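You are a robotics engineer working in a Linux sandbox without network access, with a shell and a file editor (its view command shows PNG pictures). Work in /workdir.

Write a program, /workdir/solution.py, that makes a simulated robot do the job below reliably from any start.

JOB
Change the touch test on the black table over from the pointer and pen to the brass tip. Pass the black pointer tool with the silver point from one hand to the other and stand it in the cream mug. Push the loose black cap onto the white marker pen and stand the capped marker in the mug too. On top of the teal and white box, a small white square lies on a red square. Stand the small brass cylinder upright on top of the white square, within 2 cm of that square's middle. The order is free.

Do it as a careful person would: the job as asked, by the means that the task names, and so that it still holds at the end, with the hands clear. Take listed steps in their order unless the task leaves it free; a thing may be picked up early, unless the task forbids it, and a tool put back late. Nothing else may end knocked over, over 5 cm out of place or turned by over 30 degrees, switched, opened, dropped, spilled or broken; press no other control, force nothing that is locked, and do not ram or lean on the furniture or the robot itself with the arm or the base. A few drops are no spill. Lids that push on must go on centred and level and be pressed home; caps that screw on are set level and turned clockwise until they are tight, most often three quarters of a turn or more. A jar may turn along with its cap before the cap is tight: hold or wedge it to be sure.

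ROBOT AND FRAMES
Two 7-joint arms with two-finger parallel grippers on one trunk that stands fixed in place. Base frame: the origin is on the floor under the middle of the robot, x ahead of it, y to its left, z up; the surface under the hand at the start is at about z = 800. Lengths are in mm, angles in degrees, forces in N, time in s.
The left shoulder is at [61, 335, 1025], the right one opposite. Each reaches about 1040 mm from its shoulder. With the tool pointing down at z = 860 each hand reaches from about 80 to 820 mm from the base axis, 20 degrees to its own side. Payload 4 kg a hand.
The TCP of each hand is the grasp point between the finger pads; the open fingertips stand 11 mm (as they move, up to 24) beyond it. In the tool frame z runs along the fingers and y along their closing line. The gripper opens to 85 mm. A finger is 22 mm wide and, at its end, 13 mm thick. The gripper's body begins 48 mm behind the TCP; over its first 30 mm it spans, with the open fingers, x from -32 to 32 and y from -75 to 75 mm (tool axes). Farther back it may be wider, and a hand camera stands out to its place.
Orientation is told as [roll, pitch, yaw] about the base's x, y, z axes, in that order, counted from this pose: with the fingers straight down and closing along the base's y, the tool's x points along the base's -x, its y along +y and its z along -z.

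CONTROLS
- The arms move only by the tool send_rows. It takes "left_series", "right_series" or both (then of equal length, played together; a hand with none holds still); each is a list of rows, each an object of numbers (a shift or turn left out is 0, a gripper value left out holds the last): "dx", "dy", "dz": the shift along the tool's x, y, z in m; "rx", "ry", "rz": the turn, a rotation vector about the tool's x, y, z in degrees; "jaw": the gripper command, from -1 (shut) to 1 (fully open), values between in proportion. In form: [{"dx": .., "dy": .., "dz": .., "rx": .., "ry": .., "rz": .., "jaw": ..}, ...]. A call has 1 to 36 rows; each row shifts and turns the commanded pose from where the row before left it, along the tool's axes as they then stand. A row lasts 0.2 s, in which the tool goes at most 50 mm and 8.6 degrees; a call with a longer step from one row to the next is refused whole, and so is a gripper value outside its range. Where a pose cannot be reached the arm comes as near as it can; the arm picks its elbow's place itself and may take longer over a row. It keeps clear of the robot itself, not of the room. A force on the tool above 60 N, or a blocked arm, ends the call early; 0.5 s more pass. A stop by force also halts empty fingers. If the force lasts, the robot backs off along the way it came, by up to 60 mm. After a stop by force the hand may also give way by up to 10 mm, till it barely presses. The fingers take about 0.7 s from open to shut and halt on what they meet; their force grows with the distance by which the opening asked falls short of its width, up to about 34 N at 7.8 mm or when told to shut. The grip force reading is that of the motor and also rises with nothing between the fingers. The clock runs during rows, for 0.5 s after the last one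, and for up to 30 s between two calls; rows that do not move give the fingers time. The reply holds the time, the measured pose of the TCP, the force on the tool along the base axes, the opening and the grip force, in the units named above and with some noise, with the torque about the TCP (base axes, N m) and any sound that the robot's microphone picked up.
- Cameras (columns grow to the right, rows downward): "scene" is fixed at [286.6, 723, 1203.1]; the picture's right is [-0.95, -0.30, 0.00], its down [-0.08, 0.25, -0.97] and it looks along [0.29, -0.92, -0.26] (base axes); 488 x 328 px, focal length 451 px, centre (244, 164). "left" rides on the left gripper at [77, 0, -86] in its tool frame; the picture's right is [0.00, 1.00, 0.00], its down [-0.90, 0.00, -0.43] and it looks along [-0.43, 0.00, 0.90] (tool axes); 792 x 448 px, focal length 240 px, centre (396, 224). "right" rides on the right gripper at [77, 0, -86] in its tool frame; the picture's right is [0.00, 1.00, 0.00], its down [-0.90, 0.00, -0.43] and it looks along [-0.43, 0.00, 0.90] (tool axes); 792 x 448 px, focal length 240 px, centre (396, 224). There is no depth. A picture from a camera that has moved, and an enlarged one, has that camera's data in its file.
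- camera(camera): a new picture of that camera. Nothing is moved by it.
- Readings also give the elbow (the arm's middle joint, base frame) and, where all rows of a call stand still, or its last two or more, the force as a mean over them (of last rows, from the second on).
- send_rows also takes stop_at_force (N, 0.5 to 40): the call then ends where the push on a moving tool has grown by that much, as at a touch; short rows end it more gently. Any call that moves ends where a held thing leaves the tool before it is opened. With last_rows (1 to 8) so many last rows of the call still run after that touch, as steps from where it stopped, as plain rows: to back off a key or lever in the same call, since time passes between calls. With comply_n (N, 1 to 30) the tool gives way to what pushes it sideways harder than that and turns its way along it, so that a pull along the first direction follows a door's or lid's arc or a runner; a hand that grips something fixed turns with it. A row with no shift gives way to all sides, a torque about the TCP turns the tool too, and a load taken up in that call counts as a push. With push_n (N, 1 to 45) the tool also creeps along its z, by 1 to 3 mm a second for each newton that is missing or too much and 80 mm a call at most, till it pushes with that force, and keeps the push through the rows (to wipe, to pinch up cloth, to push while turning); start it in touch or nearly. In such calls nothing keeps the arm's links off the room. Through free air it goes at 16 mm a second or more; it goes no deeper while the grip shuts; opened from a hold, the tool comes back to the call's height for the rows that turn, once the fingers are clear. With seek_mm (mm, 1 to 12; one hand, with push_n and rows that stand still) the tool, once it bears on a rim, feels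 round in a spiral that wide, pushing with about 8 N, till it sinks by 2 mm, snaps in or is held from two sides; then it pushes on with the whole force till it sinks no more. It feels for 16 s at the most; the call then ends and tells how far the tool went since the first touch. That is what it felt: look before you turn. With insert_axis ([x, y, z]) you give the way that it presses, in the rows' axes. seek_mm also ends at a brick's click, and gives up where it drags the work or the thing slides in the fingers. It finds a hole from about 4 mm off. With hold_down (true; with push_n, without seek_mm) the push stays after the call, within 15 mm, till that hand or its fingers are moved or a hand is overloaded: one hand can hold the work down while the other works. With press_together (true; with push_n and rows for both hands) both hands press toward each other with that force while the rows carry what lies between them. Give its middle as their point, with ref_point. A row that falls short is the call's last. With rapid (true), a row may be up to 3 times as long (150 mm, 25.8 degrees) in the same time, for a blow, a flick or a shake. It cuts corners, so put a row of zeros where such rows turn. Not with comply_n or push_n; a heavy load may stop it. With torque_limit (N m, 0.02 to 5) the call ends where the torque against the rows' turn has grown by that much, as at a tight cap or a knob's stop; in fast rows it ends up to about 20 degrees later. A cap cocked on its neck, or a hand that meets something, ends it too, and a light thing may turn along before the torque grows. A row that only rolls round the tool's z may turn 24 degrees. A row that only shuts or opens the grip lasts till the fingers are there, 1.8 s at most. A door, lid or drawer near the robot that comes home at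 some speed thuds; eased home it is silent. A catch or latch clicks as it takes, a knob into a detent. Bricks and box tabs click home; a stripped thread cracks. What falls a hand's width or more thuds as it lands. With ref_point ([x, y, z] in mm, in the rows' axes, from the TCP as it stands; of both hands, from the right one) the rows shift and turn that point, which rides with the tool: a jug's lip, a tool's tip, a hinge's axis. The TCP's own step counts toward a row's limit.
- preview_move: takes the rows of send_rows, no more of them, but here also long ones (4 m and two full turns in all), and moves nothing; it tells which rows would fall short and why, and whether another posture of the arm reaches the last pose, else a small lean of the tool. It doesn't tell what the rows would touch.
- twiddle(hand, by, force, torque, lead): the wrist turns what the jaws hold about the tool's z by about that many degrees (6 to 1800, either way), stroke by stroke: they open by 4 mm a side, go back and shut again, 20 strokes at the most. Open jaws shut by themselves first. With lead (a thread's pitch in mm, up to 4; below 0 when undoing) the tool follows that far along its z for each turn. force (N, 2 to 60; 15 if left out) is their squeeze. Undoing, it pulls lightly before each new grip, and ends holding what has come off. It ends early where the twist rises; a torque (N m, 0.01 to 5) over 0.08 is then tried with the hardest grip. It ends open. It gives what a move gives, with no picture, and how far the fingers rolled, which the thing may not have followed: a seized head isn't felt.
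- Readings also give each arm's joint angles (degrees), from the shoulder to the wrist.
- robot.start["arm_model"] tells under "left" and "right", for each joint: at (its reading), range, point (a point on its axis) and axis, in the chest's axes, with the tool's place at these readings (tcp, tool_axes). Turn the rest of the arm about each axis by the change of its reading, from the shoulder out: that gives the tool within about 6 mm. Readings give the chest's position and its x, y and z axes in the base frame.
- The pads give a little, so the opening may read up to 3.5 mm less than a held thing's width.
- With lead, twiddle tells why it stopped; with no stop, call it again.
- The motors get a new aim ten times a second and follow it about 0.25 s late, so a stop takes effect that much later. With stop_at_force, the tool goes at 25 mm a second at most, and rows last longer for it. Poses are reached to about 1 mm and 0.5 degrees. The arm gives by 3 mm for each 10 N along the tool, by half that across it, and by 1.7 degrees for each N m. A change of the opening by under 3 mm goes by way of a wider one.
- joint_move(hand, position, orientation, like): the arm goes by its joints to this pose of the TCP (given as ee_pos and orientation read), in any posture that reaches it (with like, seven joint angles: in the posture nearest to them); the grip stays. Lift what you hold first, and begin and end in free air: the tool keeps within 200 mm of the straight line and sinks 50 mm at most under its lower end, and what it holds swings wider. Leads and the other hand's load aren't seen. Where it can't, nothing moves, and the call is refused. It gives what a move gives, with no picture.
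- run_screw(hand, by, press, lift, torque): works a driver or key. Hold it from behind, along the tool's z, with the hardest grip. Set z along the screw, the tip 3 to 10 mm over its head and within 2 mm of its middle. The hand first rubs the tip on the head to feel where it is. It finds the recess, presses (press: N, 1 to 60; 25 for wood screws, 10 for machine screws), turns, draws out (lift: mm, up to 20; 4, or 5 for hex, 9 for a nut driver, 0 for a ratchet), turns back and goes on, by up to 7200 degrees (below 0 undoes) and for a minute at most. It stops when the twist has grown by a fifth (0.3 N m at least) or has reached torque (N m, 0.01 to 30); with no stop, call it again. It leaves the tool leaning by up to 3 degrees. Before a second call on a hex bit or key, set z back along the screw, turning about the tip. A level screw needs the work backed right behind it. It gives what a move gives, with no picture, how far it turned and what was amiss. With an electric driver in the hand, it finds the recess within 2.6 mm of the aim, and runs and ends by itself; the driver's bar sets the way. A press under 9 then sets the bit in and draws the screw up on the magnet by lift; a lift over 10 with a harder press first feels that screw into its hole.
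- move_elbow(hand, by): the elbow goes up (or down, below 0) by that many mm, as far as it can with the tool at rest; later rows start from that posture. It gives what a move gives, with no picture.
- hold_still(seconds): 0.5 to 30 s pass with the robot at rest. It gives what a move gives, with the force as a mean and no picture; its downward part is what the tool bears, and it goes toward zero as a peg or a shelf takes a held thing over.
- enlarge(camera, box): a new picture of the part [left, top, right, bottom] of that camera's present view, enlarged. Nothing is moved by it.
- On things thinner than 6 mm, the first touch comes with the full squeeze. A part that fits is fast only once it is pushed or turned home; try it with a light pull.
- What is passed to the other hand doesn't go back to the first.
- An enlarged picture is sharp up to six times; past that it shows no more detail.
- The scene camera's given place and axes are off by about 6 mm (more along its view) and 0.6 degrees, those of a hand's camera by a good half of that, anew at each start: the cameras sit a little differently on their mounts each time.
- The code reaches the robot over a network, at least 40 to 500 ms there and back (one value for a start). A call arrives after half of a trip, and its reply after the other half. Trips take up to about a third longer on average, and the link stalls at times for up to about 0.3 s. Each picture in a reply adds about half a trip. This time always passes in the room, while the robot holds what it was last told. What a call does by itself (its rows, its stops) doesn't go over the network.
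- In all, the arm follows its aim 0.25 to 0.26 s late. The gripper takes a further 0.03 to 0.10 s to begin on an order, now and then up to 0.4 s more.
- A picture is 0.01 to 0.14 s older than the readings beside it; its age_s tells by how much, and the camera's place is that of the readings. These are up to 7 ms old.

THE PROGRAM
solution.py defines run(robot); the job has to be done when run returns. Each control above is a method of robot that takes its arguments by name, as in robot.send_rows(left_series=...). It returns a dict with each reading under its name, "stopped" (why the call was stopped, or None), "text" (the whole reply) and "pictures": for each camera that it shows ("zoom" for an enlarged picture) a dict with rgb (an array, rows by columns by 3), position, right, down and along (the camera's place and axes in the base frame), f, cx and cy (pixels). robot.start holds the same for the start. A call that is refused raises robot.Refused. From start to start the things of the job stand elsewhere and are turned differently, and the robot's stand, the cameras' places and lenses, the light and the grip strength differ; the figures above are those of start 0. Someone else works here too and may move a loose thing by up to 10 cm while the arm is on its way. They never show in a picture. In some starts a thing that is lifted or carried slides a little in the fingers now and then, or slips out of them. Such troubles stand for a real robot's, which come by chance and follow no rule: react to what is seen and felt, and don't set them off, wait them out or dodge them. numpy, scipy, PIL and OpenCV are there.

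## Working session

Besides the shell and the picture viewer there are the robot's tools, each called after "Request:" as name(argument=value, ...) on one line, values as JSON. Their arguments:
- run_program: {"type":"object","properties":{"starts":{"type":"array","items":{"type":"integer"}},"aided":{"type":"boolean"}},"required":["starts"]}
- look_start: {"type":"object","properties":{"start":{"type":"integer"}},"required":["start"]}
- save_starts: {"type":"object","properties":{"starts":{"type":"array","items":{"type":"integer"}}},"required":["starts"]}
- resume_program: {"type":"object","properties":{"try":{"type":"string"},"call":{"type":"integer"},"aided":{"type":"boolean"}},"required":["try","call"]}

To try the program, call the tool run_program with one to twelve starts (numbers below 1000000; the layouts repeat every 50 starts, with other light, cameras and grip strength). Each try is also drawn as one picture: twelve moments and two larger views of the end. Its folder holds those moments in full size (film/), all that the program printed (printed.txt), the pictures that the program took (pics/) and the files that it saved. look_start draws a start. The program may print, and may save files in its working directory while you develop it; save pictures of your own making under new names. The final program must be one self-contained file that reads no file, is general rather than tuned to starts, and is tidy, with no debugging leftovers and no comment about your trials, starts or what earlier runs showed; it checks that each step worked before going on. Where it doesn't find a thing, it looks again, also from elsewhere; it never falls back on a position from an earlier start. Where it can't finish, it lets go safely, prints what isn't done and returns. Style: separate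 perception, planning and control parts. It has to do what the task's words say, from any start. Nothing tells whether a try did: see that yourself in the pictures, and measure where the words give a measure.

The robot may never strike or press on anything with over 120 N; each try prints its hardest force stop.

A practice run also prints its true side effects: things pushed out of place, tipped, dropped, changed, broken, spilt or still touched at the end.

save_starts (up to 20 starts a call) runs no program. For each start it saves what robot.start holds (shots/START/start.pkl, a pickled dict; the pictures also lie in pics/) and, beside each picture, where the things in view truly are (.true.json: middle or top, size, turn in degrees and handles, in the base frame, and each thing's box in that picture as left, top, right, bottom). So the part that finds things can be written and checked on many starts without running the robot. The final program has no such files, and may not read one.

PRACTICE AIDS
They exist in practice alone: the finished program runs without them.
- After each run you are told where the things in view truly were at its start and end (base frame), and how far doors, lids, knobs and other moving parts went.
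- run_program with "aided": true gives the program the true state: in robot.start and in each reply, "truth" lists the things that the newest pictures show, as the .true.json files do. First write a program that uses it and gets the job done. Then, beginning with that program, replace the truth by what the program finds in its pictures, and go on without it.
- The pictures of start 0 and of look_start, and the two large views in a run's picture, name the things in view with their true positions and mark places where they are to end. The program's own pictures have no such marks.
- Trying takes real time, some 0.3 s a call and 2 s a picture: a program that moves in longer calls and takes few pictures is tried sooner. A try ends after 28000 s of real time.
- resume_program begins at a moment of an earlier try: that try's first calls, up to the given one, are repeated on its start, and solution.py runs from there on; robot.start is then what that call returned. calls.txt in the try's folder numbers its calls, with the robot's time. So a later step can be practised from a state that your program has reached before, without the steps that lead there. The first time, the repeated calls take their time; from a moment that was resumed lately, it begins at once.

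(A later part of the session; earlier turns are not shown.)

```bash
cd /workdir; cat parts/40_control.py; cat dev/lg.sh; cat dev/debug.py
```

```text
# ======================================================================================
# Control
# ======================================================================================

class Trouble(Exception):
    """A step did not go as planned."""


def rows_along(poses):
    steps = inverse(poses[:-1]) @ poses[1:]
    values = np.hstack([steps[:, :3, 3] / 1000, Rotation.from_matrix(steps[:, :3, :3]).as_rotvec(degrees=True)])
    return [dict(zip(("dx", "dy", "dz", "rx", "ry", "rz"), row)) for row in values.tolist()]


def jaw_for(opening):
    return float(np.clip(2 * opening / FULL_OPENING - 1, -1, 1))


class Arms:
    """The two arms: their latest readings and the poses that they were last told to go to."""

    MOST_ROWS = 36
    STILL = {"dx": 0.0}

    def __init__(self, robot):
        self.robot, self.reply = robot, robot.start
        self.aims = {hand: self.tool(hand) for hand in HANDS}
        self.paths = {hand: aim[None] for hand, aim in self.aims.items()}
        self.sounds = ""

    def tool(self, hand):
        turned = Rotation.from_euler("xyz", self.reply[f"{hand}_orientation"], degrees=True).as_matrix()
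        return make_pose(self.reply[f"{hand}_ee_pos"], turned @ READING_AXES)

    def opening(self, hand):
        return float(self.reply[f"{hand}_gripper_width"])

    def force(self, hand):
        return np.array(self.reply.get(f"{hand}_mean force", self.reply[f"{hand}_ft_force"]), float)

    def elbow(self, hand):
        return np.array(self.reply[f"{hand}_elbow"], float)

    def just_passed(self, hand):
        """The pose on its latest path that a hand had a moment before it stopped."""
        path = self.paths[hand]
        return path[max(np.argmin(distance_between(path, self.tool(hand))) - 2, 0)]

    def send(self, paths, opening=None, pause=1, **options):
        """Take one or both hands through poses and pause for some rows; returns why they stopped early, or None."""
        self.paths.update({hand: np.array([self.aims[hand], *path]) for hand, path in paths.items()})
        series = {hand: rows_along(self.paths[hand]) for hand in paths}
        if opening is not None:
            for rows in series.values():
                rows[0]["jaw"] = jaw_for(opening)
        length = max(map(len, series.values())) + pause
        for start in range(0, length, self.MOST_ROWS):
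            part = {f"{hand}_series": (rows + [self.STILL] * length)[:length][start:start + self.MOST_ROWS]
                    for hand, rows in series.items()}
            self.reply = self.robot.send_rows(**part, **options)
            self.sounds += "".join(line for line in self.reply["text"].splitlines() if line.startswith("heard"))
            if self.reply["stopped"]:
                break
        for hand, path in paths.items():
            arrived = not self.reply["stopped"] and distance_between(self.tool(hand), path[-1]) < 15
            self.aims[hand] = path[-1] if arrived else self.tool(hand)
        return self.reply["stopped"]

    def path(self, hand, waypoints, step=35.0):
        return glide(hand, [self.aims[hand], *waypoints], step)[1:]

    def can_follow(self, hand, waypoints):
        poses = glide(hand, [self.aims[hand], *waypoints], 60.0, 15.0)
        poses = poses[np.unique(np.linspace(0, len(poses) - 1, self.MOST_ROWS + 1).round().astype(int))]
        try:
            return "fall short" not in self.robot.preview_move(**{f"{hand}_series": rows_along(poses)})["text"]
        except self.robot.Refused:
            return False

    def move(self, hand, waypoints, opening=None, step=15.0):
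        stopped = self.send({hand: self.path(hand, waypoints, step)}, opening)
        if stopped or distance_between(self.tool(hand), waypoints[-1]) > 25:
            raise Trouble(f"the {hand} hand did not get through: {stopped or 'it fell short'}")

    def settle(self, hand, goal):
        """Take out what is left between the hand and its goal."""
        for _ in range(2):
            if distance_between(self.tool(hand), goal, lever=40.0) > 1.5:
                self.aims[hand] = self.tool(hand)
                self.move(hand, [goal])

    def feel(self, hand, goal, force, gently=0.0):
        """Go slowly and straight to a goal, most slowly for the last mm; returns whether something was met."""
        way = goal[:3, 3] - self.aims[hand][:3, 3]
        almost = shifted(goal, -unit(way) * min(gently, np.linalg.norm(way)))
        path = [*self.path(hand, [almost], 5.0), *glide(hand, [almost, goal], 1.6)[1:]]
        return bool(self.send({hand: path}, stop_at_force=force))

    def nudge(self, hand, by):
        self.send({hand: [shifted(self.aims[hand], by)]}, pause=3)

    def set_opening(self, hand, opening):
        self.send({hand: [self.aims[hand]]}, opening)

    def unwind(self, hand):
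        """Bring an arm whose shoulder is much twisted into a plain elbow-up posture; its hand must be in free air."""
        angles, reply = self.reply[f"{hand}_joint angles"], self.reply
        if abs(angles[2]) > 40:
            swivel = -SIDE[hand] * bearing(along(self.tool(hand), -WRIST_TO_TCP) - SHOULDER[hand])
            like = [float(swivel), 15, 0, angles[3], 0, angles[5], angles[6]]
            with contextlib.suppress(self.robot.Refused):
                self.reply = self.robot.joint_move(hand=hand, position=reply[f"{hand}_ee_pos"],
                                                   orientation=reply[f"{hand}_orientation"], like=like)
            self.aims[hand] = self.tool(hand)

    def wait(self):
        self.reply = self.robot.hold_still(seconds=0.8)


class Eyes:
    """The two hand cameras."""

    def __init__(self, arms):
        self.arms = arms
        self.mount_errors = {hand: np.eye(4) for hand in HANDS}
        self.latest = {}

    def view(self, hand, picture):
        view = View(picture, hand, {h: (self.arms.tool(h), self.arms.opening(h)) for h in HANDS})
        view.correct(self.mount_errors[hand])
        return view

    def wide(self, hand):
        self.latest[hand] = self.view(hand, self.arms.robot.camera(camera=hand)["pictures"][hand])
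        return self.latest[hand]

    def is_current(self, view):
        """Whether this is a wide view from where its camera still is."""
        return view is self.latest.get(view.hand) and distance_between(view.hands[view.hand][0], self.arms.tool(view.hand)) < 1

    def close(self, wide, points, margin=15.0):
        """An enlarged view round these points, as a list that is empty if the wide view does not hold them."""
        size = np.array(wide.rgb.shape[1::-1])
        pixels = wide.project(points)
        pixels = pixels[np.all((pixels > 0) & (pixels < size), -1)]
        if len(pixels) < 0.4 * len(points):
            return []
        needed = np.ptp(pixels, axis=0) + 2 * margin / wide.pixel_size(points.mean(0))
        extent = size * np.clip(np.max(needed / size), 1 / 5, 1)
        corner = np.clip((pixels.min(0) + pixels.max(0) - extent) / 2, 0, size - extent)
        box = np.concatenate([corner, corner + extent]).round().astype(int).tolist()
        return [self.view(wide.hand, self.arms.robot.enlarge(camera=wide.hand, box=box)["pictures"]["zoom"])]


#!/bin/bash
# compact log: lg.sh run [all]
f=$(ls -d /workdir/runs/$1*)
for d in $f; do echo "== $d"; if [ -z "$2" ]; then grep -v '     send\|     hold' $d/log.txt | grep -v '\] watch\|\] let_go\|\] lower' | sed 's/array//g; s/  */ /g' | cut -c1-210; else sed 's/array//g; s/  */ /g' $d/log.txt| cut -c1-220; fi; done


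# ---------------------------------------------------------------- development logging
import pickle, time, traceback
np.set_printoptions(precision=1, suppress=True, linewidth=250)
_LOG = open('log.txt', 'a')
_J = [None]
_DUMP = []
_NAMES = {'pointer': 'black pointer tool', 'marker': 'white marker pen', 'capped marker': 'white marker pen', 'cap': 'black marker cap',
          'brass cylinder': 'brass test cylinder', 'mug': 'mug', 'box': 'teal and white box', 'white square': 'white square'}
_T = {}
_N = [0]
def _log(*a):
    print(f"[{_N[0]} {_J[0].arms.reply.get('time_s', 0):.0f}s c{time.process_time():.0f}]", *a, file=_LOG, flush=True)
def _desc(hand, t):
    z = t[:3, 2]
    return f'{hand[0]}{t[:3,3].round()} tilt {angle_between(-Z,z):.0f} az {bearing(z):.0f} tw {twist_of(hand,t):.0f}'
def _gd(g):
    return f'o{g[:3,3]} ax{np.degrees(np.arctan2(g[0,2],g[2,2])):.1f}'
class _Spy:
    def __init__(self, robot):
        self._r, self.start, self.Refused = robot, robot.start, robot.Refused
    def __getattr__(self, name):
        f = getattr(self._r, name)
        def call(**k):
            r = f(**k); _N[0] += 1
            for t in r.get('truth') or []: _T[t['name']] = t
            ex = [l for l in r['text'].split('\n') if l and not l.startswith(('left_', 'right_', 'chest', 'time_s')) and 'allow' not in l]
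            if name == 'preview_move':
                if 'fall short' in r['text']: _log('  preview:', r['text'][:230].replace('\n', ' '))
            elif name not in ('camera', 'enlarge'):
                _J[0].arms.reply = r
                for h in HANDS:
                    if h + '_series' in k or k.get('hand') == h:
                        t = _J[0].arms.tool(h)
                        _log('   ', name[:4], len(k.get(h + '_series', [])), k.get('stop_at_force', ''), _desc(h, t), 'w', r[h + '_gripper_width'], r[h + '_grip_force'], 'F', r[h + '_ft_force'],
                             'q', np.round(r[h + '_joint angles']).astype(int).tolist(), 'de', int(np.linalg.norm(elbow_and_wrist(h, t)[0] - r[h + '_elbow'])), r['stopped'] or '', ex or '')
            return r
        return call
def _wrap(cls, name, before=None, after=None):
    f = getattr(cls, name)
    def g(self, *a, **k):
        if before: before(self, *a, **k)
        try:
            r = f(self, *a, **k)
        except Trouble as e:
            if not getattr(e, 'seen', 0): e.seen = 1; _log('TROUBLE in', name, e)
            raise
        if after: after(self, r, *a, **k)
        return r
    setattr(cls, name, g)
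def _nm(a): return ' '.join(x.name if isinstance(x, Shape) else x for x in a if isinstance(x, (Shape, str)))
for _n in 'pick lay_down bring_over take_over_pointer check_square press_cap aim_cap watch go_home let_go hand_on stow_pointer stow_marker set_brass check_mug confirm find lower'.split():
    if hasattr(Job, _n):
        _wrap(Job, _n, None if _n in ('find', 'go_home', 'confirm') else (lambda n: lambda s, *a, **k: _log(n, _nm(a)))(_n))
def _rec(s, r, shape, views, area):
    t = _T.get(_NAMES[shape.name]); p = s.scene.poses.get(shape)
    sc = None if p is None else round(fit_resting(shape, p, views, 0.3, 1.0)[1], 2)
    _log('  recognise', shape.name, r, sc, None if p is None else (shape.middle(p), round(float(bearing(p[:3, 2]))), round(p[2, 2])), t and (t['centre'], t['yaw'], t['tilt']))
    if not r: _dump('rec', shape=shape.name, views=views, area=area, pose=p, truth=t)
_wrap(Job, 'recognise', after=_rec)
def _dump(kind, views, **k):
    vs = [dict(png=cv2.imencode('.png', v.rgb)[1], f=v.f, cx=v.cx, cy=v.cy, pose=v.pose, hand=v.hand, hands=v.hands) for v in views]
    with open('dump.pkl', 'ab') as f: pickle.dump(dict(kind=kind, n=_N[0], views=vs, **k), f)
_fit_held = fit_held
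def fit_held(shape, grip, views, holder):
    g, s = _fit_held(shape, grip, views, holder)
    t = _T.get(_NAMES[shape.name]); w = _J[0].arms.tool(holder) @ g
    _log('  held', shape.name, holder, len(views), f'{s:.2f}', _gd(grip), '->', _gd(g), '| mid', along(w, 64.5 if shape is CAPPED else shape.length / 2), f'tilt {angle_between(w[:3,2], Z):.1f}', t and (t['centre'], t['yaw'], t['tilt']))
    _dump('held', views, shape=shape.name, grip=grip, fit=g, score=s, holder=holder, truth=t)
    return g, s
_fit_in_mug = fit_in_mug
def fit_in_mug(shape, mug, views, fd):
    p, s = _fit_in_mug(shape, mug, views, fd)
    t = _T.get(_NAMES[shape.name])
    _log('  in mug', shape.name, f'{s:.2f}', along(p, 64.5 if shape is CAPPED else shape.length / 2), f'tilt {angle_between(p[:3,2], Z):.1f}', t and (t['centre'], t['yaw'], t['tilt']))
    _dump('mug', views, shape=shape.name, mug=mug, fit=p, score=s, truth=t)
    return p, s
_wrap(Job, 'approach', lambda s, p: _log('  plan', f'{p.cost:.1f}', _desc(p.hand, p.tool), p.opening, '' if p.grip is None else _gd(p.grip)))
def run(robot):
    job = _J[0] = Job(_Spy(robot))
    for t in robot.start.get('truth') or []: _T[t['name']] = t
    try:
        job.do()
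    except Exception:
        _log(traceback.format_exc()); print(traceback.format_exc()[-600:])
    _log('END', [s.name for s in job.placed]); print('placed', len(job.placed), 'calls', _N[0], 'cpu', int(time.process_time()))
```

```bash
cd /workdir; dev/lg.sh 023_start23 all | cut -c1-190 | sed -n '1,400p' | awk 'NR>40' | head -230
```

```text
[41 98s c39] send 19 r[ 558. -329. 1068.] tilt 68 az 40 tw -60 w 85.3 0.1 F [-0.5, 0.6, 0.3] q [-38, 18, -5, 121, -86, 61, 35] de 13 
[45 98s c39] held pointer left 2 0.52 o[8.6 0.1 6.1] ax-39.7 -> o[8.6 0.9 4.6] ax-39.7 | mid [ 706.2 -211.1 990.2] tilt 176.4 None
[47 98s c40] recognise mug True 0.63 (([ 713.2, -213.5, 847.5]), 0, -1) None
[47 98s c41] plan 1.8 l[ 707. -195. 923.] tilt 42 az -42 tw -39 40.0 
[49 105s c41] send 2 l[ 707. -194. 1043.] tilt 42 az -42 tw -39 w 23.9 43.1 F [-0.6, -0.7, -0.2] q [41, 48, 9, 48, -14, 43, 8] de 16 
[49 105s c41] lower 
[50 106s c41] send 2 l[ 707. -194. 1046.] tilt 42 az -42 tw -39 w 23.9 42.1 F [0.7, 0.5, 0.2] q [41, 48, 9, 49, -14, 42, 9] de 15 
[51 113s c41] send 36 3.0 l[ 708. -195. 923.] tilt 42 az -42 tw -39 w 23.9 42.7 F [0.2, -0.1, 1.0] q [41, 53, 7, 60, -19, 25, 15] de 14 stopped in row 31 (left hand): the force on the tool c
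[52 113s c41] recognise mug True 0.63 (([ 712.8, -213.8, 847.5]), 0, -1) None
[52 113s c41] let_go 
[53 115s c41] send 2 l[ 708. -195. 923.] tilt 42 az -42 tw -39 w 39.9 0.0 F [-0.2, -0.5, 0.0] q [41, 53, 7, 60, -19, 25, 15] de 12 
[54 116s c41] send 4 l[ 692. -180. 979.] tilt 42 az -42 tw -39 w 39.5 0.2 F [0.2, -0.3, 0.6] q [41, 47, 8, 63, -18, 29, 14] de 12 
[54 116s c41] check_mug pointer
[56 121s c42] send 13 l[465. 300. 951.] tilt 15 az -29 tw -30 w 39.5 0.0 F [-0.1, -0.6, 0.0] q [6, 11, 9, 116, -15, 41, 43] de 9 
[56 121s c42] watch right
[58 124s c42] send 8 r[ 628. -256. 1003.] tilt 42 az 40 tw -30 w 85.3 0.2 F [0.6, -0.5, 0.2] q [-12, 22, -4, 104, -54, 36, 18] de 9 
[60 124s c42] watch right
[62 129s c42] send 14 r[ 635. -205. 1017.] tilt 30 az -20 tw 30 w 85.3 0.0 F [0.3, 0.2, 0.5] q [34, 25, 18, 89, 16, 45, 1] de 34 
[64 129s c43] recognise mug True 0.56 (([ 713. , -214.5, 847.5]), 0, -1) None
[64 129s c49] in mug pointer 0.24 [ 715.2 -214.3 859.8] tilt 150.4 None
[64 129s c49] stow_marker 
[64 129s c50] pick cap
[66 140s c50] send 10 r[ 350. -473. 1019.] tilt 15 az -10 tw -0 w 85.3 0.0 F [-0.3, 0.0, 0.3] q [8, -8, 35, 120, 0, 53, 28] de 37 
[66 140s c50] plan 1.2 l[ 495. -175. 842.] tilt 35 az -45 tw -45 44.0 o[5.7 0. 3.7] ax-35.0
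[68 144s c50] send 12 l[ 484. -162. 910.] tilt 35 az -45 tw -45 w 43.7 0.0 F [-0.7, 0.1, -0.8] q [57, 34, 10, 97, -9, 14, 2] de 26 
[70 144s c53] recognise cap True 0.73 (([ 500.9, -180.2, 821. ]), 0, -1) None
[71 149s c53] send 3 l[ 488. -167. 886.] tilt 35 az -45 tw -45 w 43.7 0.1 F [-0.5, 0.3, 0.3] q [57, 37, 9, 97, -9, 11, 2] de 22 
[72 150s c53] send 2 l[ 485. -165. 884.] tilt 35 az -45 tw -45 w 43.7 0.0 F [-0.2, -0.6, 0.1] q [57, 37, 9, 98, -9, 10, 2] de 22 
[73 151s c53] send 2 l[ 487. -166. 884.] tilt 35 az -45 tw -45 w 43.7 0.1 F [0.2, 0.2, 0.8] q [56, 37, 8, 98, -9, 10, 3] de 16 
[74 154s c53] send 12 5.0 l[ 496. -174. 840.] tilt 35 az -45 tw -45 w 43.7 0.1 F [-0.8, -1.1, 0.6] q [54, 43, 6, 97, -9, 6, 3] de 14 
[75 156s c53] send 2 l[ 496. -176. 843.] tilt 35 az -45 tw -45 w 43.7 0.1 F [-0.3, -0.8, -0.5] q [55, 43, 7, 96, -9, 6, 3] de 15 
[76 157s c53] send 2 l[ 496. -176. 842.] tilt 35 az -45 tw -45 w 18.2 43.0 F [0.1, -0.6, 0.2] q [55, 43, 7, 97, -9, 6, 3] de 15 
[77 159s c53] send 5 l[ 487. -168. 890.] tilt 35 az -45 tw -45 w 0.0 34.8 F [0.1, -0.4, -0.3] q [56, 37, 8, 97, -9, 12, 2] de 22 
[79 162s c53] send 2 l[ 487. -168. 890.] tilt 35 az -45 tw -45 w 10.1 0.0 F [-0.1, 0.5, 0.3] q [56, 37, 8, 97, -9, 12, 2] de 22 
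[79 162s c53] TROUBLE in pick the cap slipped out of the fingers
[79 162s c53] stow_marker 
[81 166s c54] send 12 l[466. 300. 947.] tilt 15 az -30 tw -30 w 10.1 0.0 F [0.2, -1.0, -0.1] q [2, 12, 5, 116, -14, 41, 42] de 5 
[81 166s c54] watch right
[83 169s c54] send 8 r[ 468. -214. 942.] tilt 18 az 80 tw 0 w 85.3 0.1 F [0.0, 0.0, -0.4] q [20, 20, 22, 107, -31, 56, 19] de 39 
[85 169s c57] recognise cap True 0.36 (([ 480.9, -146.9, 809.1]), -78, 0) None
[85 169s c57] watch right
[87 176s c57] send 12 r[ 486. -217. 918.] tilt 42 az 100 tw -60 w 85.3 0.1 F [-0.1, 0.5, -0.4] q [6, 38, 27, 99, -53, 81, -15] de 76 
[89 176s c61] recognise cap True 0.42 (([ 480.9, -145.7, 809.1]), -79, 0) None
[89 176s c62] pick cap
[91 187s c63] send 18 r[ 466. -300. 949.] tilt 15 az 30 tw 30 w 85.3 0.0 F [-0.2, 0.6, 0.5] q [15, 12, 20, 116, -19, 42, 47] de 23 
[91 187s c63] plan 3.5 l[ 482. -122. 829.] tilt 35 az -115 tw 65 72.0 o[ 8.2 0. 18.2] ax-55.0
[93 192s c63] send 18 l[ 492. -105. 896.] tilt 35 az -115 tw 65 w 72.5 0.0 F [-0.2, -0.3, 0.2] q [33, 47, 9, 74, -46, 67, -70] de 20 
[95 192s c66] recognise cap True 0.52 (([ 480.4, -147.8, 809.1]), -79, 0) None
[96 197s c66] send 3 l[ 487. -113. 874.] tilt 35 az -115 tw 65 w 72.5 0.0 F [-0.7, 1.0, 0.0] q [33, 49, 8, 76, -47, 64, -68] de 20 
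[97 198s c66] send 2 l[ 487. -112. 871.] tilt 35 az -114 tw 65 w 72.5 0.1 F [0.2, 1.0, -0.1] q [34, 48, 8, 77, -48, 62, -68] de 18 
[98 202s c66] send 12 5.0 l[ 481. -124. 827.] tilt 35 az -114 tw 65 w 72.5 0.0 F [0.4, 0.0, -0.3] q [34, 52, 7, 78, -49, 58, -65] de 17 
[99 203s c66] send 2 l[ 482. -125. 829.] tilt 35 az -115 tw 65 w 72.5 0.1 F [0.5, -0.1, -0.1] q [34, 52, 7, 77, -49, 59, -66] de 16 
[100 205s c66] send 2 l[ 483. -125. 831.] tilt 35 az -115 tw 65 w 18.9 42.7 F [1.5, 0.6, 4.0] q [34, 52, 7, 77, -49, 59, -66] de 19 
[101 206s c66] send 5 l[ 486. -112. 878.] tilt 35 az -115 tw 65 w 18.2 43.2 F [0.0, 0.5, -0.1] q [34, 48, 9, 76, -48, 64, -68] de 25 
[101 206s c66] pick marker
[103 212s c67] send 21 l[465. 298. 951.] tilt 15 az -29 tw -30 w 18.0 42.9 F [0.9, 0.2, 0.5] q [3, 11, 5, 115, -13, 42, 40] de 7 
[103 212s c67] plan 1.1 r[ 623. -142. 826.] tilt 0 az 58 tw 87 44.0 o[-58. -0. 17.5] ax90.0
[105 216s c67] send 13 r[ 624. -143. 897.] tilt 0 az 177 tw 87 w 44.7 0.0 F [0.1, -0.4, -0.6] q [22, 46, 8, 66, -6, 69, 73] de 19 
[108 216s c68] recognise marker True 0.38 (([ 577. , -181.8, 808.5]), 93, 0) None
[108 216s c68] plan 0.6 r[ 577. -188. 826.] tilt 0 az 64 tw 93 44.0 o[-58. -0. 17.5] ax90.0
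[110 220s c68] send 5 r[ 575. -188. 896.] tilt 0 az 3 tw 93 w 44.7 0.1 F [0.4, 0.2, -0.6] q [19, 38, 7, 81, -5, 61, 82] de 13 
[112 220s c69] recognise marker True 0.52 (([ 576.8, -182.2, 808.5]), 93, 0) None
[113 223s c69] send 3 r[ 577. -189. 871.] tilt 0 az 0 tw 93 w 44.7 0.0 F [0.3, -0.6, -0.7] q [19, 40, 7, 83, -5, 58, 82] de 17 
[114 226s c69] send 12 5.0 r[ 577. -189. 827.] tilt 0 az 0 tw 93 w 44.7 0.1 F [0.4, 0.0, -1.0] q [18, 43, 6, 85, -5, 52, 82] de 16 
[115 228s c69] send 2 r[ 577. -189. 827.] tilt 0 az 3 tw 93 w 17.1 43.3 F [1.1, -0.7, 1.3] q [18, 43, 6, 85, -5, 52, 82] de 16 
[117 230s c69] send 5 r[ 578. -190. 876.] tilt 0 az 3 tw 93 w 17.1 42.7 F [-0.7, -0.3, -0.8] q [19, 39, 7, 82, -5, 59, 82] de 18 
[117 230s c69] press_cap right
[117 230s c69] aim_cap right
[120 236s c70] send 18 r[420. -1. 910.] tilt 45 az 100 tw 30 w 17.1 42.8 F [-0.2, 0.1, 0.4] q [12, 33, -5, 111, -60, 50, 60] de 18 
[122 239s c70] send 11 l[503. 96. 966.] tilt 47 az -101 tw 4 w 18.0 42.9 F [0.4, -0.1, 1.6] q [1, 34, -1, 94, -49, 70, 20] de 4 
[123 242s c70] send 9 4.0 l[476. 83. 960.] tilt 47 az -101 tw 4 w 18.0 42.6 F [0.3, 0.3, 0.4] q [2, 32, -2, 100, -51, 66, 22] de 7 
[127 242s c70] held cap left 2 0.45 o[ 8.2 0. 18.2] ax-55.0 -> o[ 7.6 -0.5 22.9] ax-56.6 | mid [461. 58.5 937.2] tilt 103.5 None
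[129 242s c71] held marker right 2 0.31 o[-58. -0. 17.5] ax90.0 -> o[-58.5 -0.6 18. ] ax90.0 | mid [422.7 13.6 898.8] tilt 76.4 None
[130 247s c71] send 8 l[520. 77. 943.] tilt 47 az -99 tw 5 w 18.0 42.5 F [-0.6, 0.0, -0.6] q [2, 38, -2, 93, -51, 66, 20] de 8 
[131 249s c71] send 4 l[520. 77. 943.] tilt 47 az -99 tw 5 w 18.0 42.9 F [-0.3, -1.1, 0.5] q [2, 38, -2, 93, -51, 66, 20] de 8 
[132 251s c71] send 10 6.0 l[503. 70. 940.] tilt 47 az -98 tw 6 w 18.0 42.8 F [1.7, 0.6, 0.8] q [2, 36, -3, 97, -53, 63, 21] de 13 stopped in row 7 (left hand): the force on the tool changed
[133 252s c71] send 4 l[502. 67. 940.] tilt 47 az -98 tw 5 w 18.0 43.3 F [0.6, -0.2, 0.0] q [3, 36, -3, 97, -52, 63, 21] de 13 
[134 254s c71] send 4 l[499. 66. 939.] tilt 47 az -98 tw 5 w 18.0 42.5 F [1.6, -1.2, 1.7] q [3, 36, -3, 98, -53, 63, 22] de 13 
[135 256s c71] send 4 l[497. 65. 939.] tilt 47 az -98 tw 6 w 18.0 43.2 F [2.0, -0.9, 2.8] q [3, 36, -3, 98, -53, 63, 22] de 15 
[136 257s c71] send 4 l[494. 62. 940.] tilt 47 az -98 tw 5 w 18.0 42.4 F [0.8, 0.3, 2.3] q [3, 36, -3, 98, -53, 62, 22] de 11 
[137 259s c71] send 4 l[493. 60. 940.] tilt 47 az -98 tw 5 w 18.0 42.5 F [-0.8, -0.1, 0.2] q [3, 35, -3, 99, -53, 62, 22] de 14 
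[138 260s c71] send 4 l[490. 59. 939.] tilt 47 az -98 tw 5 w 18.0 42.5 F [0.0, 0.1, 2.0] q [3, 35, -4, 99, -53, 62, 22] de 14 
[139 262s c71] send 4 l[488. 57. 938.] tilt 47 az -98 tw 5 w 18.0 42.8 F [0.9, -0.4, 1.0] q [4, 35, -4, 100, -54, 61, 22] de 15 
[140 263s c71] send 4 l[485. 55. 939.] tilt 47 az -98 tw 5 w 18.0 43.2 F [0.6, -0.9, 0.1] q [4, 35, -4, 100, -54, 61, 22] de 11 
[141 265s c71] send 4 l[482. 54. 939.] tilt 47 az -98 tw 5 w 18.0 42.5 F [0.4, 0.0, 0.6] q [4, 34, -4, 101, -54, 61, 22] de 13 
[142 266s c71] send 4 l[480. 53. 938.] tilt 47 az -98 tw 5 w 18.0 42.6 F [1.7, -1.0, 1.7] q [4, 34, -4, 101, -54, 60, 22] de 17 
[143 268s c71] send 4 l[477. 51. 938.] tilt 47 az -98 tw 5 w 18.0 43.3 F [0.7, -0.5, 1.4] q [4, 34, -4, 102, -54, 60, 22] de 13 
[144 270s c71] send 4 l[474. 49. 938.] tilt 47 az -98 tw 5 w 18.0 43.0 F [1.9, 0.3, 2.8] q [4, 34, -4, 102, -54, 59, 23] de 15 
[145 271s c71] send 4 l[472. 49. 939.] tilt 47 az -98 tw 5 w 18.0 43.2 F [2.2, 1.9, 0.1] q [4, 33, -4, 103, -55, 59, 22] de 12 
[146 273s c71] send 4 l[473. 49. 940.] tilt 47 az -98 tw 5 w 18.0 42.6 F [0.6, 0.3, 0.2] q [4, 34, -4, 102, -54, 60, 22] de 15 
[147 274s c71] send 4 l[474. 49. 941.] tilt 47 az -98 tw 5 w 18.0 43.0 F [0.2, -0.5, 0.8] q [4, 34, -4, 102, -54, 60, 22] de 15 
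[148 276s c71] send 4 l[476. 51. 941.] tilt 47 az -98 tw 5 w 18.0 42.3 F [0.0, 0.6, 0.1] q [4, 34, -4, 102, -54, 60, 22] de 17 
[149 278s c71] send 4 l[478. 52. 941.] tilt 47 az -98 tw 5 w 18.0 42.7 F [-0.3, -0.8, -0.3] q [4, 34, -4, 102, -54, 60, 22] de 12 
[150 279s c71] send 4 l[479. 51. 942.] tilt 47 az -98 tw 5 w 18.0 43.4 F [-0.5, 0.0, 0.3] q [4, 34, -4, 101, -54, 60, 22] de 16 
[151 281s c71] send 4 l[482. 52. 942.] tilt 47 az -98 tw 5 w 18.0 42.6 F [0.3, 0.6, -0.3] q [4, 34, -4, 101, -54, 61, 22] de 13 
[152 282s c71] send 4 l[483. 53. 942.] tilt 47 az -98 tw 5 w 18.0 42.9 F [0.7, 0.8, 0.0] q [4, 34, -4, 100, -54, 61, 22] de 15 
[153 284s c71] send 4 l[484. 54. 944.] tilt 47 az -98 tw 5 w 18.0 42.9 F [0.0, -0.3, 0.6] q [4, 34, -4, 100, -53, 61, 21] de 14 
[154 285s c71] send 4 l[487. 54. 945.] tilt 47 az -98 tw 5 w 18.0 42.8 F [0.4, 0.3, 0.0] q [4, 34, -4, 100, -53, 62, 21] de 14 
[155 287s c71] send 4 l[488. 55. 945.] tilt 47 az -98 tw 5 w 18.0 42.7 F [-0.3, 1.3, 0.9] q [4, 34, -4, 99, -53, 62, 21] de 11 
[156 288s c71] send 4 l[490. 56. 946.] tilt 47 az -98 tw 5 w 18.0 43.1 F [0.1, -0.4, -0.1] q [4, 34, -4, 99, -53, 62, 21] de 15 
[157 290s c71] send 4 l[492. 57. 947.] tilt 47 az -98 tw 5 w 18.0 42.7 F [0.7, -0.7, 0.1] q [4, 35, -4, 98, -53, 62, 20] de 15 
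[158 292s c71] send 4 l[494. 58. 947.] tilt 47 az -98 tw 5 w 18.0 42.7 F [0.4, -0.4, -0.3] q [3, 35, -4, 98, -53, 62, 20] de 10 
[159 293s c71] send 4 l[496. 58. 947.] tilt 47 az -98 tw 5 w 18.0 42.5 F [-0.8, 0.4, 0.0] q [3, 35, -4, 98, -52, 63, 20] de 14 
[160 295s c71] send 4 l[519. 68. 954.] tilt 47 az -99 tw 5 w 18.0 42.5 F [0.0, 0.8, -0.6] q [2, 37, -3, 92, -51, 67, 18] de 10 
[160 295s c71] TROUBLE in press_cap the cap did not go on
[160 295s c71] stow_marker 
[160 295s c71] press_cap right
[160 295s c71] aim_cap right
[162 298s c72] send 11 l[468. 301. 952.] tilt 15 az -30 tw -31 w 18.0 42.3 F [-0.4, -0.5, -0.6] q [2, 12, 5, 114, -14, 42, 42] de 3 
[165 300s c72] send 2 r[416. -1. 909.] tilt 45 az 101 tw 31 w 17.1 42.7 F [0.3, -0.5, 0.0] q [12, 33, -5, 111, -60, 51, 60] de 19 
[167 302s c72] send 11 l[476. 259. 954.] tilt 17 az -60 tw -24 w 0.0 34.0 F [-0.4, 0.7, 0.8] q [2, 16, 4, 109, -21, 49, 39] de 1 stopped in row 4 (left hand): the held thing left the tool; t
[167 302s c72] TROUBLE in aim_cap the left hand did not get through: stopped in row 4 (left hand): the held thing left the tool; the commanded pose is now the measured one
[169 305s c72] send 2 l[476. 260. 954.] tilt 17 az -60 tw -24 w 10.0 0.1 F [1.2, 1.1, -0.5] q [2, 16, 4, 109, -21, 49, 39] de 2 
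[169 305s c72] lay_down right right
[169 305s c73] plan 0.8 r[435. -3. 826.] tilt 0 az 1 tw 31 33.0 
[171 309s c74] send 7 r[431. -3. 860.] tilt 0 az -149 tw 31 w 17.1 42.6 F [0.6, -0.2, 0.4] q [54, 37, 20, 93, -14, 53, 3] de 52 
[171 309s c74] lower 
[172 310s c74] send 2 r[434. -4. 861.] tilt 0 az -149 tw 31 w 17.1 42.6 F [-0.1, -0.9, -0.1] q [53, 37, 20, 92, -15, 54, 2] de 50 
[173 314s c74] send 20 3.0 r[435. -2. 827.] tilt 0 az -149 tw 31 w 17.1 42.7 F [-0.7, 1.2, 2.0] q [52, 40, 18, 94, -16, 49, 3] de 53 stopped in row 13 (right hand): the force on the tool cha
[173 314s c74] let_go 
[174 315s c74] send 2 r[435. -2. 827.] tilt 0 az -176 tw 31 w 33.0 0.0 F [-0.8, 0.9, -0.2] q [52, 40, 18, 94, -16, 49, 3] de 53 
[175 317s c74] send 5 r[434. -5. 888.] tilt 0 az -176 tw 31 w 33.0 0.2 F [0.2, 0.1, 0.4] q [53, 35, 20, 90, -13, 57, 1] de 45 
[176 317s c74] recognise marker True 0.48 (([442.3, -1.7, 808.5]), 29, 0) None
[178 320s c74] send 7 l[ 347. 470. 1018.] tilt 15 az 10 tw -0 w 10.0 0.1 F [-0.7, 0.2, 0.1] q [-11, -7, 18, 120, -4, 52, 31] de 15 
[180 324s c74] send 12 r[ 345. -474. 1015.] tilt 15 az -10 tw -0 w 33.0 0.0 F [-0.3, 0.1, -0.8] q [32, -13, 53, 121, 9, 52, 17] de 80 
[181 328s c74] join 0 r[ 345. -474. 1015.] tilt 15 az -11 tw -0 w 33.0 0.1 F [0.4, -0.8, 0.2] q [-41, -6, -8, 120, -8, 52, 37] de 7 
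[181 328s c74] set_brass 
[181 328s c74] pick brass cylinder
[181 328s c75] plan 0.5 l[ 450. -140. 834.] tilt 40 az -60 tw -60 52.0 o[ 9.6 -0. 0.2] ax-40.0
[183 333s c75] send 15 l[ 437. -119. 905.] tilt 40 az -60 tw -60 w 51.3 0.2 F [-0.1, 0.0, -0.3] q [30, 31, -21, 114, -24, -2, 40] de 62 
[185 333s c75] recognise brass cylinder True 0.58 (([ 449.2, -151.5, 820. ]), 0, -1) None
[186 335s c75] send 3 l[ 438. -131. 878.] tilt 40 az -60 tw -60 w 51.3 0.2 F [-0.7, -0.2, 0.3] q [31, 35, -21, 113, -23, -6, 40] de 69 
[187 336s c75] send 2 l[ 438. -132. 875.] tilt 40 az -61 tw -60 w 51.3 0.1 F [0.3, 0.3, 0.8] q [30, 36, -23, 113, -23, -6, 40] de 72 
[188 337s c75] send 2 l[ 438. -132. 877.] tilt 40 az -60 tw -60 w 51.3 0.0 F [-0.4, -0.2, 0.1] q [31, 35, -22, 113, -23, -6, 40] de 70 
[189 340s c75] send 11 5.0 l[ 444. -145. 835.] tilt 40 az -60 tw -60 w 51.3 0.0 F [-0.3, 0.4, -0.7] q [31, 42, -22, 112, -22, -12, 40] de 78 
[190 342s c75] send 2 l[ 447. -146. 834.] tilt 40 az -60 tw -60 w 51.3 0.0 F [0.1, -0.3, 0.2] q [30, 43, -23, 111, -21, -11, 40] de 82 
[191 343s c75] send 2 l[ 445. -145. 833.] tilt 40 az -60 tw -60 w 51.3 0.0 F [0.2, -0.4, 0.8] q [31, 42, -23, 112, -21, -12, 40] de 80 
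[192 344s c75] send 2 l[ 446. -144. 834.] tilt 40 az -60 tw -60 w 24.8 43.0 F [-0.6, -0.2, -0.8] q [30, 43, -23, 112, -21, -12, 40] de 82 
[193 346s c75] send 5 l[ 438. -133. 880.] tilt 40 az -60 tw -60 w 24.8 42.6 F [0.5, -0.6, -2.3] q [31, 35, -21, 113, -22, -6, 39] de 68 
[193 346s c75] bring_over left white square
[193 346s c75] plan 2.3 l[684. 193. 931.] tilt 40 az -30 tw -30 41.0 
[195 351s c76] send 18 l[684. 195. 965.] tilt 40 az -30 tw -30 w 24.8 42.7 F [0.3, 0.7, -1.7] q [-6, 30, -16, 98, -28, 17, 49] de 41 
[195 351s c76] watch right
[197 356s c76] send 17 r[ 592. 27. 1038.] tilt 68 az 60 tw -60 w 85.6 0.0 F [0.4, -0.5, -0.3] q [-9, 34, -35, 110, -114, 28, 31] de 102 
[201 356s c76] held brass cylinder left 2 0.53 o[9.6 0. 0.2] ax-40.0 -> o[11.7 1.3 -0.6] ax-44.1 | mid [689.5 191.2 953.2] tilt 175.2 None
[203 356s c77] recognise white square True 0.41 (([689.8, 191.5, 897. ]), 0, 1) None
[203 356s c77] plan 1.7 l[683. 195. 928.] tilt 44 az -23 tw -19 41.0 
[205 361s c77] send 6 l[682. 196. 964.] tilt 44 az -23 tw -19 w 24.8 42.9 F [0.1, 0.2, -2.3] q [-6, 29, -18, 105, -32, 5, 44] de 47 
[205 361s c77] lower 
[206 362s c77] send 2 l[683. 194. 962.] tilt 44 az -23 tw -19 w 24.8 42.8 F [-1.2, 0.5, -2.0] q [-5, 29, -17, 104, -32, 6, 43] de 44 
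[207 366s c77] send 20 3.0 l[683. 195. 931.] tilt 44 az -23 tw -19 w 24.8 42.8 F [-0.5, 0.0, 0.7] q [-9, 33, -23, 106, -31, 0, 45] de 65 stopped in row 12 (left hand): the force on the tool 
[207 366s c77] let_go 
[208 367s c77] send 2 l[683. 195. 931.] tilt 44 az -23 tw -19 w 40.9 0.1 F [-1.1, 0.0, -0.7] q [-9, 33, -23, 106, -31, 0, 45] de 65 
[209 369s c77] send 5 l[661. 204. 986.] tilt 44 az -23 tw -19 w 40.9 0.1 F [0.3, 0.0, 0.8] q [-7, 24, -18, 107, -31, 8, 42] de 41 
[209 369s c77] check_square 
[211 374s c77] send 20 r[ 465. -300. 957.] tilt 15 az 31 tw 30 w 85.6 0.1 F [0.0, 0.1, -0.2] q [-13, 11, -13, 114, -8, 42, 36] de 19 
[211 374s c77] watch left
[213 376s c78] send 5 l[ 611. 224. 1015.] tilt 30 az -20 tw -30 w 85.2 0.2 F [-0.1, 0.4, -0.9] q [9, 18, 2, 99, -12, 34, 31] de 1 
[215 376s c78] recognise brass cylinder True 0.61 (([689.8, 191.5, 917. ]), 0, -1) None
[215 376s c78] recognise white square True 0.58 (([689.8, 190. , 897. ]), 0, 1) None
[215 376s c78] stow_marker 
[215 376s c78] watch left
[217 380s c78] send 6 l[454. 304. 948.] tilt 5 az 137 tw -30 w 85.2 0.0 F [0.4, -0.5, 1.2] q [11, 20, 7, 101, 1, 63, 25] de 12 
[221 380s c81] recognise cap True 0.43 (([512.6, 440.3, 809.1]), 179, 0) None
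[221 380s c81] watch left
[223 387s c81] send 8 l[522. 382. 926.] tilt 30 az 120 tw 0 w 85.2 0.0 F [0.1, -1.2, -0.4] q [21, 41, 22, 80, 11, 78, -6] de 55 
[227 387s c84] recognise cap True 0.4 (([609. , 485. , 809.1]), -178, 0) None
[227 387s c85] pick cap
[227 387s c85] plan 3.2 l[584. 484. 829.] tilt 35 az 2 tw 2 44.0 o[-8.2 -0. 18.2] ax55.0
[229 395s c85] send 9 l[564. 483. 896.] tilt 35 az 3 tw 2 w 44.4 0.0 F [0.1, 1.1, 0.0] q [-42, 27, -25, 119, -15, 3, 36] de 64 
[233 395s c87] recognise cap True 0.44 (([574. , 603.6, 809.1]), 1, 0) None
[233 395s c88] plan 3.1 l[549. 601. 829.] tilt 35 az 13 tw -167 48.0 o[ 8.2 0. 18.2] ax-55.0
[235 405s c88] send 23 l[530. 596. 896.] tilt 35 az 13 tw -167 w 48.2 0.1 F [0.4, -0.5, -1.0] q [-69, 35, -46, 116, 69, 12, 139] de 134 
[239 405s c90] recognise cap False 0.02 (([574. , 603.6, 809.1]), 1, 0) None
[239 405s c90] TROUBLE in confirm the cap is no longer where it was
[239 405s c90] stow_marker 
[239 405s c90] watch left
[241 417s c91] send 33 l[526. 596. 950.] tilt 18 az -20 tw 60 w 85.3 0.1 F [0.3, -0.1, -0.1] q [-44, 29, -9, 89, -13, 53, -16] de 24 
[243 417s c94] recognise cap False None None None
[243 417s c94] watch left
[245 424s c94] send 12 l[504. 564. 932.] tilt 30 az 40 tw 0 w 85.3 0.0 F [-0.1, -0.5, -0.6] q [-22, 18, 1, 117, 28, 17, -2] de 1 
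[247 424s c96] recognise cap True 0.38 (([527.7, 650.1, 809.1]), 2, 0) None
[247 424s c96] watch left
[249 432s c96] send 17 l[445. 657. 910.] tilt 43 az -20 tw 90 w 85.3 0.1 F [-0.1, 1.0, -0.2] q [-88, 40, -36, 104, -33, 39, -4] de 115 
[252 432s c99] recognise cap False 0.02 (([527.7, 650.1, 809.1]), 2, 0) None
[252 432s c99] TROUBLE in confirm the cap is no longer where it was
[252 432s c99] stow_marker 
[252 432s c99] watch left
[254 439s c99] send 8 l[481. 642. 951.] tilt 18 az -19 tw 60 w 85.3 0.1 F [0.0, 0.1, -0.7] q [-61, 31, -23, 89, -5, 54, -16] de 56 
[255 439s c103] recognise cap True 0.37 (([410.7, 584.1, 809.1]), -50, 0) None
[255 439s c103] watch left
[257 448s c103] send 20 l[437. 515. 918.] tilt 43 az 120 tw -30 w 85.3 0.1 F [0.0, 0.5, -0.3] q [-14, 39, -21, 96, 47, 83, 2] de 63 
[260 448s c105] recognise cap True 0.17 (([515.9, 567.6, 809.1]), 1, 0) None
[260 448s c106] pick cap
[260 448s c106] plan 3.4 l[516. 568. 827.] tilt 0 az 78 tw -11 48.0 o[21. -0. 17.4] ax-90.0
[262 456s c106] send 14 l[517. 571. 898.] tilt 0 az 135 tw -11 w 48.6 0.0 F [-0.7, 0.4, -0.3] q [-44, 39, -28, 84, 20, 62, 23] de 79 
[266 456s c108] recognise cap True 0.32 (([505.8, 480.4, 809.1]), 136, 0) None
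[266 456s c109] plan 3.2 l[518. 460. 829.] tilt 35 az 100 tw -80 72.0 o[ 8.2 0. 18.2] ax-55.0
[268 465s c109] send 18 l[521. 440. 896.] tilt 35 az 99 tw -81 w 72.4 0.1 F [-0.4, 0.4, -0.4] q [-10, 42, -29, 92, 53, 77, 40] de 93 
[271 465s c112] recognise cap True 0.37 (([539.6, 458.6, 809.1]), 180, 0) None
[271 465s c112] plan 3.8 l[536. 459. 829.] tilt 10 az -0 tw -0 44.0 o[20.7 -0. 23.6] ax-100.0
[273 474s c113] send 16 l[531. 459. 899.] tilt 10 az 1 tw 0 w 44.4 0.0 F [-0.3, 0.5, -0.7] q [-38, 31, -31, 101, 19, 44, -1] de 80 
[276 474s c115] recognise cap True 0.14 (([569.7, 583.1, 809.1]), 179, 0) None
[276 474s c116] plan 3.9 l[572. 583. 828.] tilt 20 az -1 tw -1 44.0 o[11.3 -0. 24. ] ax-110.0
[278 480s c116] send 4 l[562. 584. 898.] tilt 20 az -0 tw -0 w 44.4 0.2 F [0.0, 0.5, 0.4] q [-54, 37, -34, 95, 17, 37, 17] de 98 
[282 480s c118] recognise cap True 0.38 (([622.5, 702.2, 809.1]), 180, 0) None
[282 480s c118] TROUBLE in pick the cap does not stay in one place
[284 487s c118] send 7 l[ 352. 468. 1021.] tilt 15 az 11 tw 0 w 44.4 0.0 F [0.8, 0.1, 0.6] q [-81, -7, -44, 118, -14, 54, 43] de 41 
[285 489s c118] join 0 l[ 352. 468. 1021.] tilt 15 az 11 tw 0 w 44.4 0.0 F [0.1, -0.3, 0.1] q [-43, -6, -12, 119, -8, 53, 36] de 9 
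[287 492s c118] send 7 r[ 350. -471. 1026.] tilt 15 az -9 tw -0 w 85.6 0.0 F [0.0, -0.8, 0.4] q [-28, -6, 3, 118, -6, 54, 34] de 7 
[287 492s c118] stow_marker 
[289 494s c119] send 7 r[ 467. -299. 954.] tilt 15 az 30 tw 30 w 85.6 0.0 F [-0.3, -0.5, -0.3] q [-12, 12, -12, 114, -8, 41, 36] de 16 
[289 494s c119] watch left
[291 499s c119] send 18 l[455. 695. 925.] tilt 55 az -0 tw 90 w 84.9 0.1 F [-0.1, 0.0, 0.1] q [-69, 34, 0, 116, -87, 50, 52] de 7 
[295 499s c122] recognise cap True 0.38 (([732.5, 788.6, 809.1]), -88, 0) None
[295 499s c123] pick cap
[295 499s c123] plan 6.3 l[725. 763. 827.] tilt 45 az 44 tw 44 85.0 o[-7.1 -0. 18.9] ax45.0
[297 509s c123] send 12 l[706. 744. 891.] tilt 45 az 44 tw 44 w 84.9 0.0 F [-0.2, -0.2, 0.1] q [-36, 49, -15, 81, -104, -21, 100] de 48 
[301 509s c126] recognise cap True 0.49 (([691.5, 824.8, 809.1]), 0, 0) None
[301 509s c126] plan 3.2 l[667. 823. 829.] tilt 35 az 12 tw -168 48.0 o[ 8.2 0. 18.2] ax-55.0
[302 509s c126] preview: left hand would fall short: row 5, 6, 7, 8, 9, 10, 11, 12, 13, 14, 15, 16, 17, 18 (row 5: joint 7 at its end (1 is at the shoulder); short by 2.0 mm and 3.0 degrees;
[303 509s c126] preview: left hand would fall short: row 7, 8, 9, 10, 11, 12, 13, 14, 15, 16, 17, 18, 19, 20, 21, 22 (row 7: joint 7 at its end (1 is at the shoulder); short by 3.0 mm and 11
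[304 509s c126] preview: left hand would fall short: row 8, 9, 10, 11, 12, 13, 14, 15, 16, 17, 18, 19, 20, 21, 22 (row 8: joint 7 at its end (1 is at the shoulder); short by 0.0 mm and 13.0 
[306 517s c126] send 7 r[ 351. -472. 1024.] tilt 15 az -9 tw -0 w 85.6 0.1 F [0.8, 0.7, 0.3] q [-27, -6, 4, 118, -7, 54, 35] de 3 
[307 517s c127] preview: left hand would fall short: row 5, 6, 7, 8, 9, 10, 11, 12, 13, 14, 15, 16, 17, 18 (row 5: joint 7 at its end (1 is at the shoulder); short by 2.0 mm and 3.0 degrees;
[308 517s c127] preview: left hand would fall short: row 7, 8, 9, 10, 11, 12, 13, 14, 15, 16, 17, 18, 19, 20, 21, 22 (row 7: joint 7 at its end (1 is at the shoulder); short by 3.0 mm and 11
[309 517s c127] preview: left hand would fall short: row 8, 9, 10, 11, 12, 13, 14, 15, 16, 17, 18, 19, 20, 21, 22 (row 8: joint 7 at its end (1 is at the shoulder); short by 2.0 mm and 13.0 
[311 520s c127] send 7 r[ 467. -302. 957.] tilt 15 az 30 tw 30 w 85.6 0.0 F [0.1, -0.4, -0.1] q [-11, 12, -11, 114, -8, 42, 37] de 15 
[311 520s c127] plan 3.2 l[667. 823. 829.] tilt 35 az 12 tw 12 48.0 o[-8.2 -0. 18.2] ax55.0
[312 520s c127] preview: left hand would fall short: row 4 (row 4: joint 7 at its end (1 is at the shoulder); short by 3.0 mm and 1.0 degrees; another posture of the arm reaches the last pos
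```

```bash
cd /workdir; grep -n "stop" runs/023_start23/log.txt | grep -v "force on the tool changed" | sed 's/  */ /g' | cut -c1-260 | head -20; cat runs/023_start23/printed.txt | cut -c1-150 | head -40; ls runs/023_start23; ls start0/pics shots | head -50
```

```text
150:[167 302s c72] send 11 l[476. 259. 954.] tilt 17 az -60 tw -24 w 0.0 34.0 F [-0.4, 0.7, 0.8] q [2, 16, 4, 109, -21, 49, 39] de 1 stopped in row 4 (left hand): the held thing left the tool; the commanded pose is now the measured one ['stopped in row 4 (left
151:[167 302s c72] TROUBLE in aim_cap the left hand did not get through: stopped in row 4 (left hand): the held thing left the tool; the commanded pose is now the measured one
344:[401 602s c147] send 9 l[ 437. 1023. 942.] tilt 50 az 40 tw 81 w 85.2 0.1 F [2.9, -3.2, 1.5] q [-99, 84, -99, 73, -79, -53, 120] de 320 stopped in row 9 (left hand): the force on the tool passed its limit at 62 N (the readings are from after the stop); the
345:[401 602s c147] TROUBLE in watch the left hand did not get through: stopped in row 9 (left hand): the force on the tool passed its limit at 62 N (the readings are from after the stop); the commanded pose is now the measured one
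346:[403 606s c147] send 16 l[ 339. 472. 1022.] tilt 16 az 7 tw -1 w 85.2 0.1 F [-0.1, -0.2, -0.6] q [-96, 53, -125, 120, -127, -84, 142] de 389 ['stops so far: 1, the hardest at 62 N']
347:[404 616s c147] join 0 l[ 340. 473. 1023.] tilt 16 az 7 tw -1 w 85.2 0.1 F [0.5, 0.0, 0.3] q [-3, -10, 27, 121, -2, 52, 32] de 35 ['stops so far: 1, the hardest at 62 N']
348:[406 618s c147] send 7 r[ 348. -469. 1025.] tilt 15 az -10 tw 0 w 85.6 0.1 F [-0.2, 0.1, -0.9] q [-29, -6, 2, 119, -7, 54, 35] de 3 ['stops so far: 1, the hardest at 62 N']
350:[408 621s c147] send 7 r[ 469. -300. 958.] tilt 15 az 30 tw 30 w 85.6 0.0 F [0.1, 0.4, 0.6] q [-13, 12, -13, 114, -8, 42, 36] de 17 ['stops so far: 1, the hardest at 62 N']
352:[410 626s c147] send 18 l[ 314. 1021. 911.] tilt 44 az 40 tw 82 w 79.6 0.0 F [1.6, -3.9, 3.0] q [-62, 50, 36, 80, -85, 52, 53] de 105 stopped in row 18 (left hand): the force on the tool passed its limit at 68 N (the readings are from after the stop); the 
353:[410 626s c147] TROUBLE in watch the left hand did not get through: stopped in row 18 (left hand): the force on the tool passed its limit at 68 N (the readings are from after the stop); the commanded pose is now the measured one
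356:[412 629s c148] send 4 l[ 313. 1022. 902.] tilt 45 az 39 tw 85 w 79.6 0.0 F [0.3, -6.3, 1.8] q [-63, 51, 35, 81, -86, 51, 53] de 102 stopped in row 3 (left hand): the force on the tool passed its limit at 66 N (the readings are from after the stop); the co
357:[412 629s c148] TROUBLE in watch the left hand did not get through: stopped in row 3 (left hand): the force on the tool passed its limit at 66 N (the readings are from after the stop); the commanded pose is now the measured one
360:[414 631s c148] send 3 l[ 317. 1018. 906.] tilt 45 az 39 tw 86 w 83.1 0.1 F [3.4, -5.4, 3.6] q [-63, 50, 34, 81, -86, 51, 52] de 98 stopped in row 2 (left hand): the force on the tool passed its limit at 66 N (the readings are from after the stop); the com
361:[414 631s c148] TROUBLE in watch the left hand did not get through: stopped in row 2 (left hand): the force on the tool passed its limit at 66 N (the readings are from after the stop); the commanded pose is now the measured one
362:[416 636s c148] send 16 l[ 343. 471. 1020.] tilt 15 az 9 tw -0 w 80.1 0.1 F [-0.1, 0.1, 0.2] q [-4, -8, 25, 120, -2, 53, 30] de 25 ['stops so far: 4, the hardest at 68 N']
363:[418 638s c148] send 7 r[ 355. -471. 1026.] tilt 15 az -10 tw 0 w 85.6 0.0 F [1.1, -0.6, 0.4] q [-28, -6, 3, 118, -6, 54, 34] de 5 ['stops so far: 4, the hardest at 68 N']
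365:[420 641s c148] send 7 r[ 468. -300. 959.] tilt 15 az 31 tw 30 w 85.6 0.0 F [-1.1, -1.0, 0.0] q [-12, 12, -12, 113, -8, 42, 37] de 15 ['stops so far: 4, the hardest at 68 N']
367:[422 646s c149] send 18 l[ 327. 1018. 922.] tilt 47 az 39 tw 82 w 82.8 0.0 F [4.2, -3.7, 3.1] q [-62, 49, 34, 82, -88, 51, 56] de 98 stopped in row 17 (left hand): the force on the tool passed its limit at 70 N (the readings are from after the stop); the c
368:[422 646s c149] TROUBLE in watch the left hand did not get through: stopped in row 17 (left hand): the force on the tool passed its limit at 70 N (the readings are from after the stop); the commanded pose is now the measured one
371:[424 648s c149] send 3 l[ 324. 1021. 914.] tilt 47 az 39 tw 85 w 80.9 0.1 F [2.1, -6.1, 4.3] q [-63, 49, 33, 82, -88, 50, 54] de 95 stopped in row 3 (left hand): the force on the tool passed its limit at 72 N (the readings are from after the stop); the com
Trouble: the cap slipped out of the fingers
Trouble: the cap did not go on
Trouble: the left hand did not get through: stopped in row 4 (left hand): the held thing left the tool; the commanded pose is now the measured one
Trouble: the cap is no longer where it was
Trouble: the cap is no longer where it was
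Trouble: the cap does not stay in one place
Trouble: the cap does not stay in one place
Trouble: the cap is no longer where it was
Trouble: the left hand did not get through: stopped in row 9 (left hand): the force on the tool passed its limit at 62 N (the readings are from after 
Trouble: the left hand did not get through: stopped in row 18 (left hand): the force on the tool passed its limit at 68 N (the readings are from after
Trouble: the left hand did not get through: stopped in row 3 (left hand): the force on the tool passed its limit at 66 N (the readings are from after 
Trouble: the left hand did not get through: stopped in row 2 (left hand): the force on the tool passed its limit at 66 N (the readings are from after 
Trouble: the left hand did not get through: stopped in row 17 (left hand): the force on the tool passed its limit at 70 N (the readings are from after
Trouble: the left hand did not get through: stopped in row 3 (left hand): the force on the tool passed its limit at 72 N (the readings are from after 
Trouble: the left hand did not get through: stopped in row 2 (left hand): the force on the tool passed its limit at 74 N (the readings are from after 
Not done: the marker is not capped and standing in the mug
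placed 2 calls 434 cpu 149
calls.txt
dump.pkl
film
film.png
log.txt
pics
printed.txt
solution.py
shots:
0
1
10
11
12
13
14
15
16
17
18
19
2
20
21
22
23
24
25
26
27
28
29
3
4
5
6
7
8
9

start0/pics:
000_left.json
000_left.png
000_right.json
000_right.png
000_scene.json
000_scene.png
```

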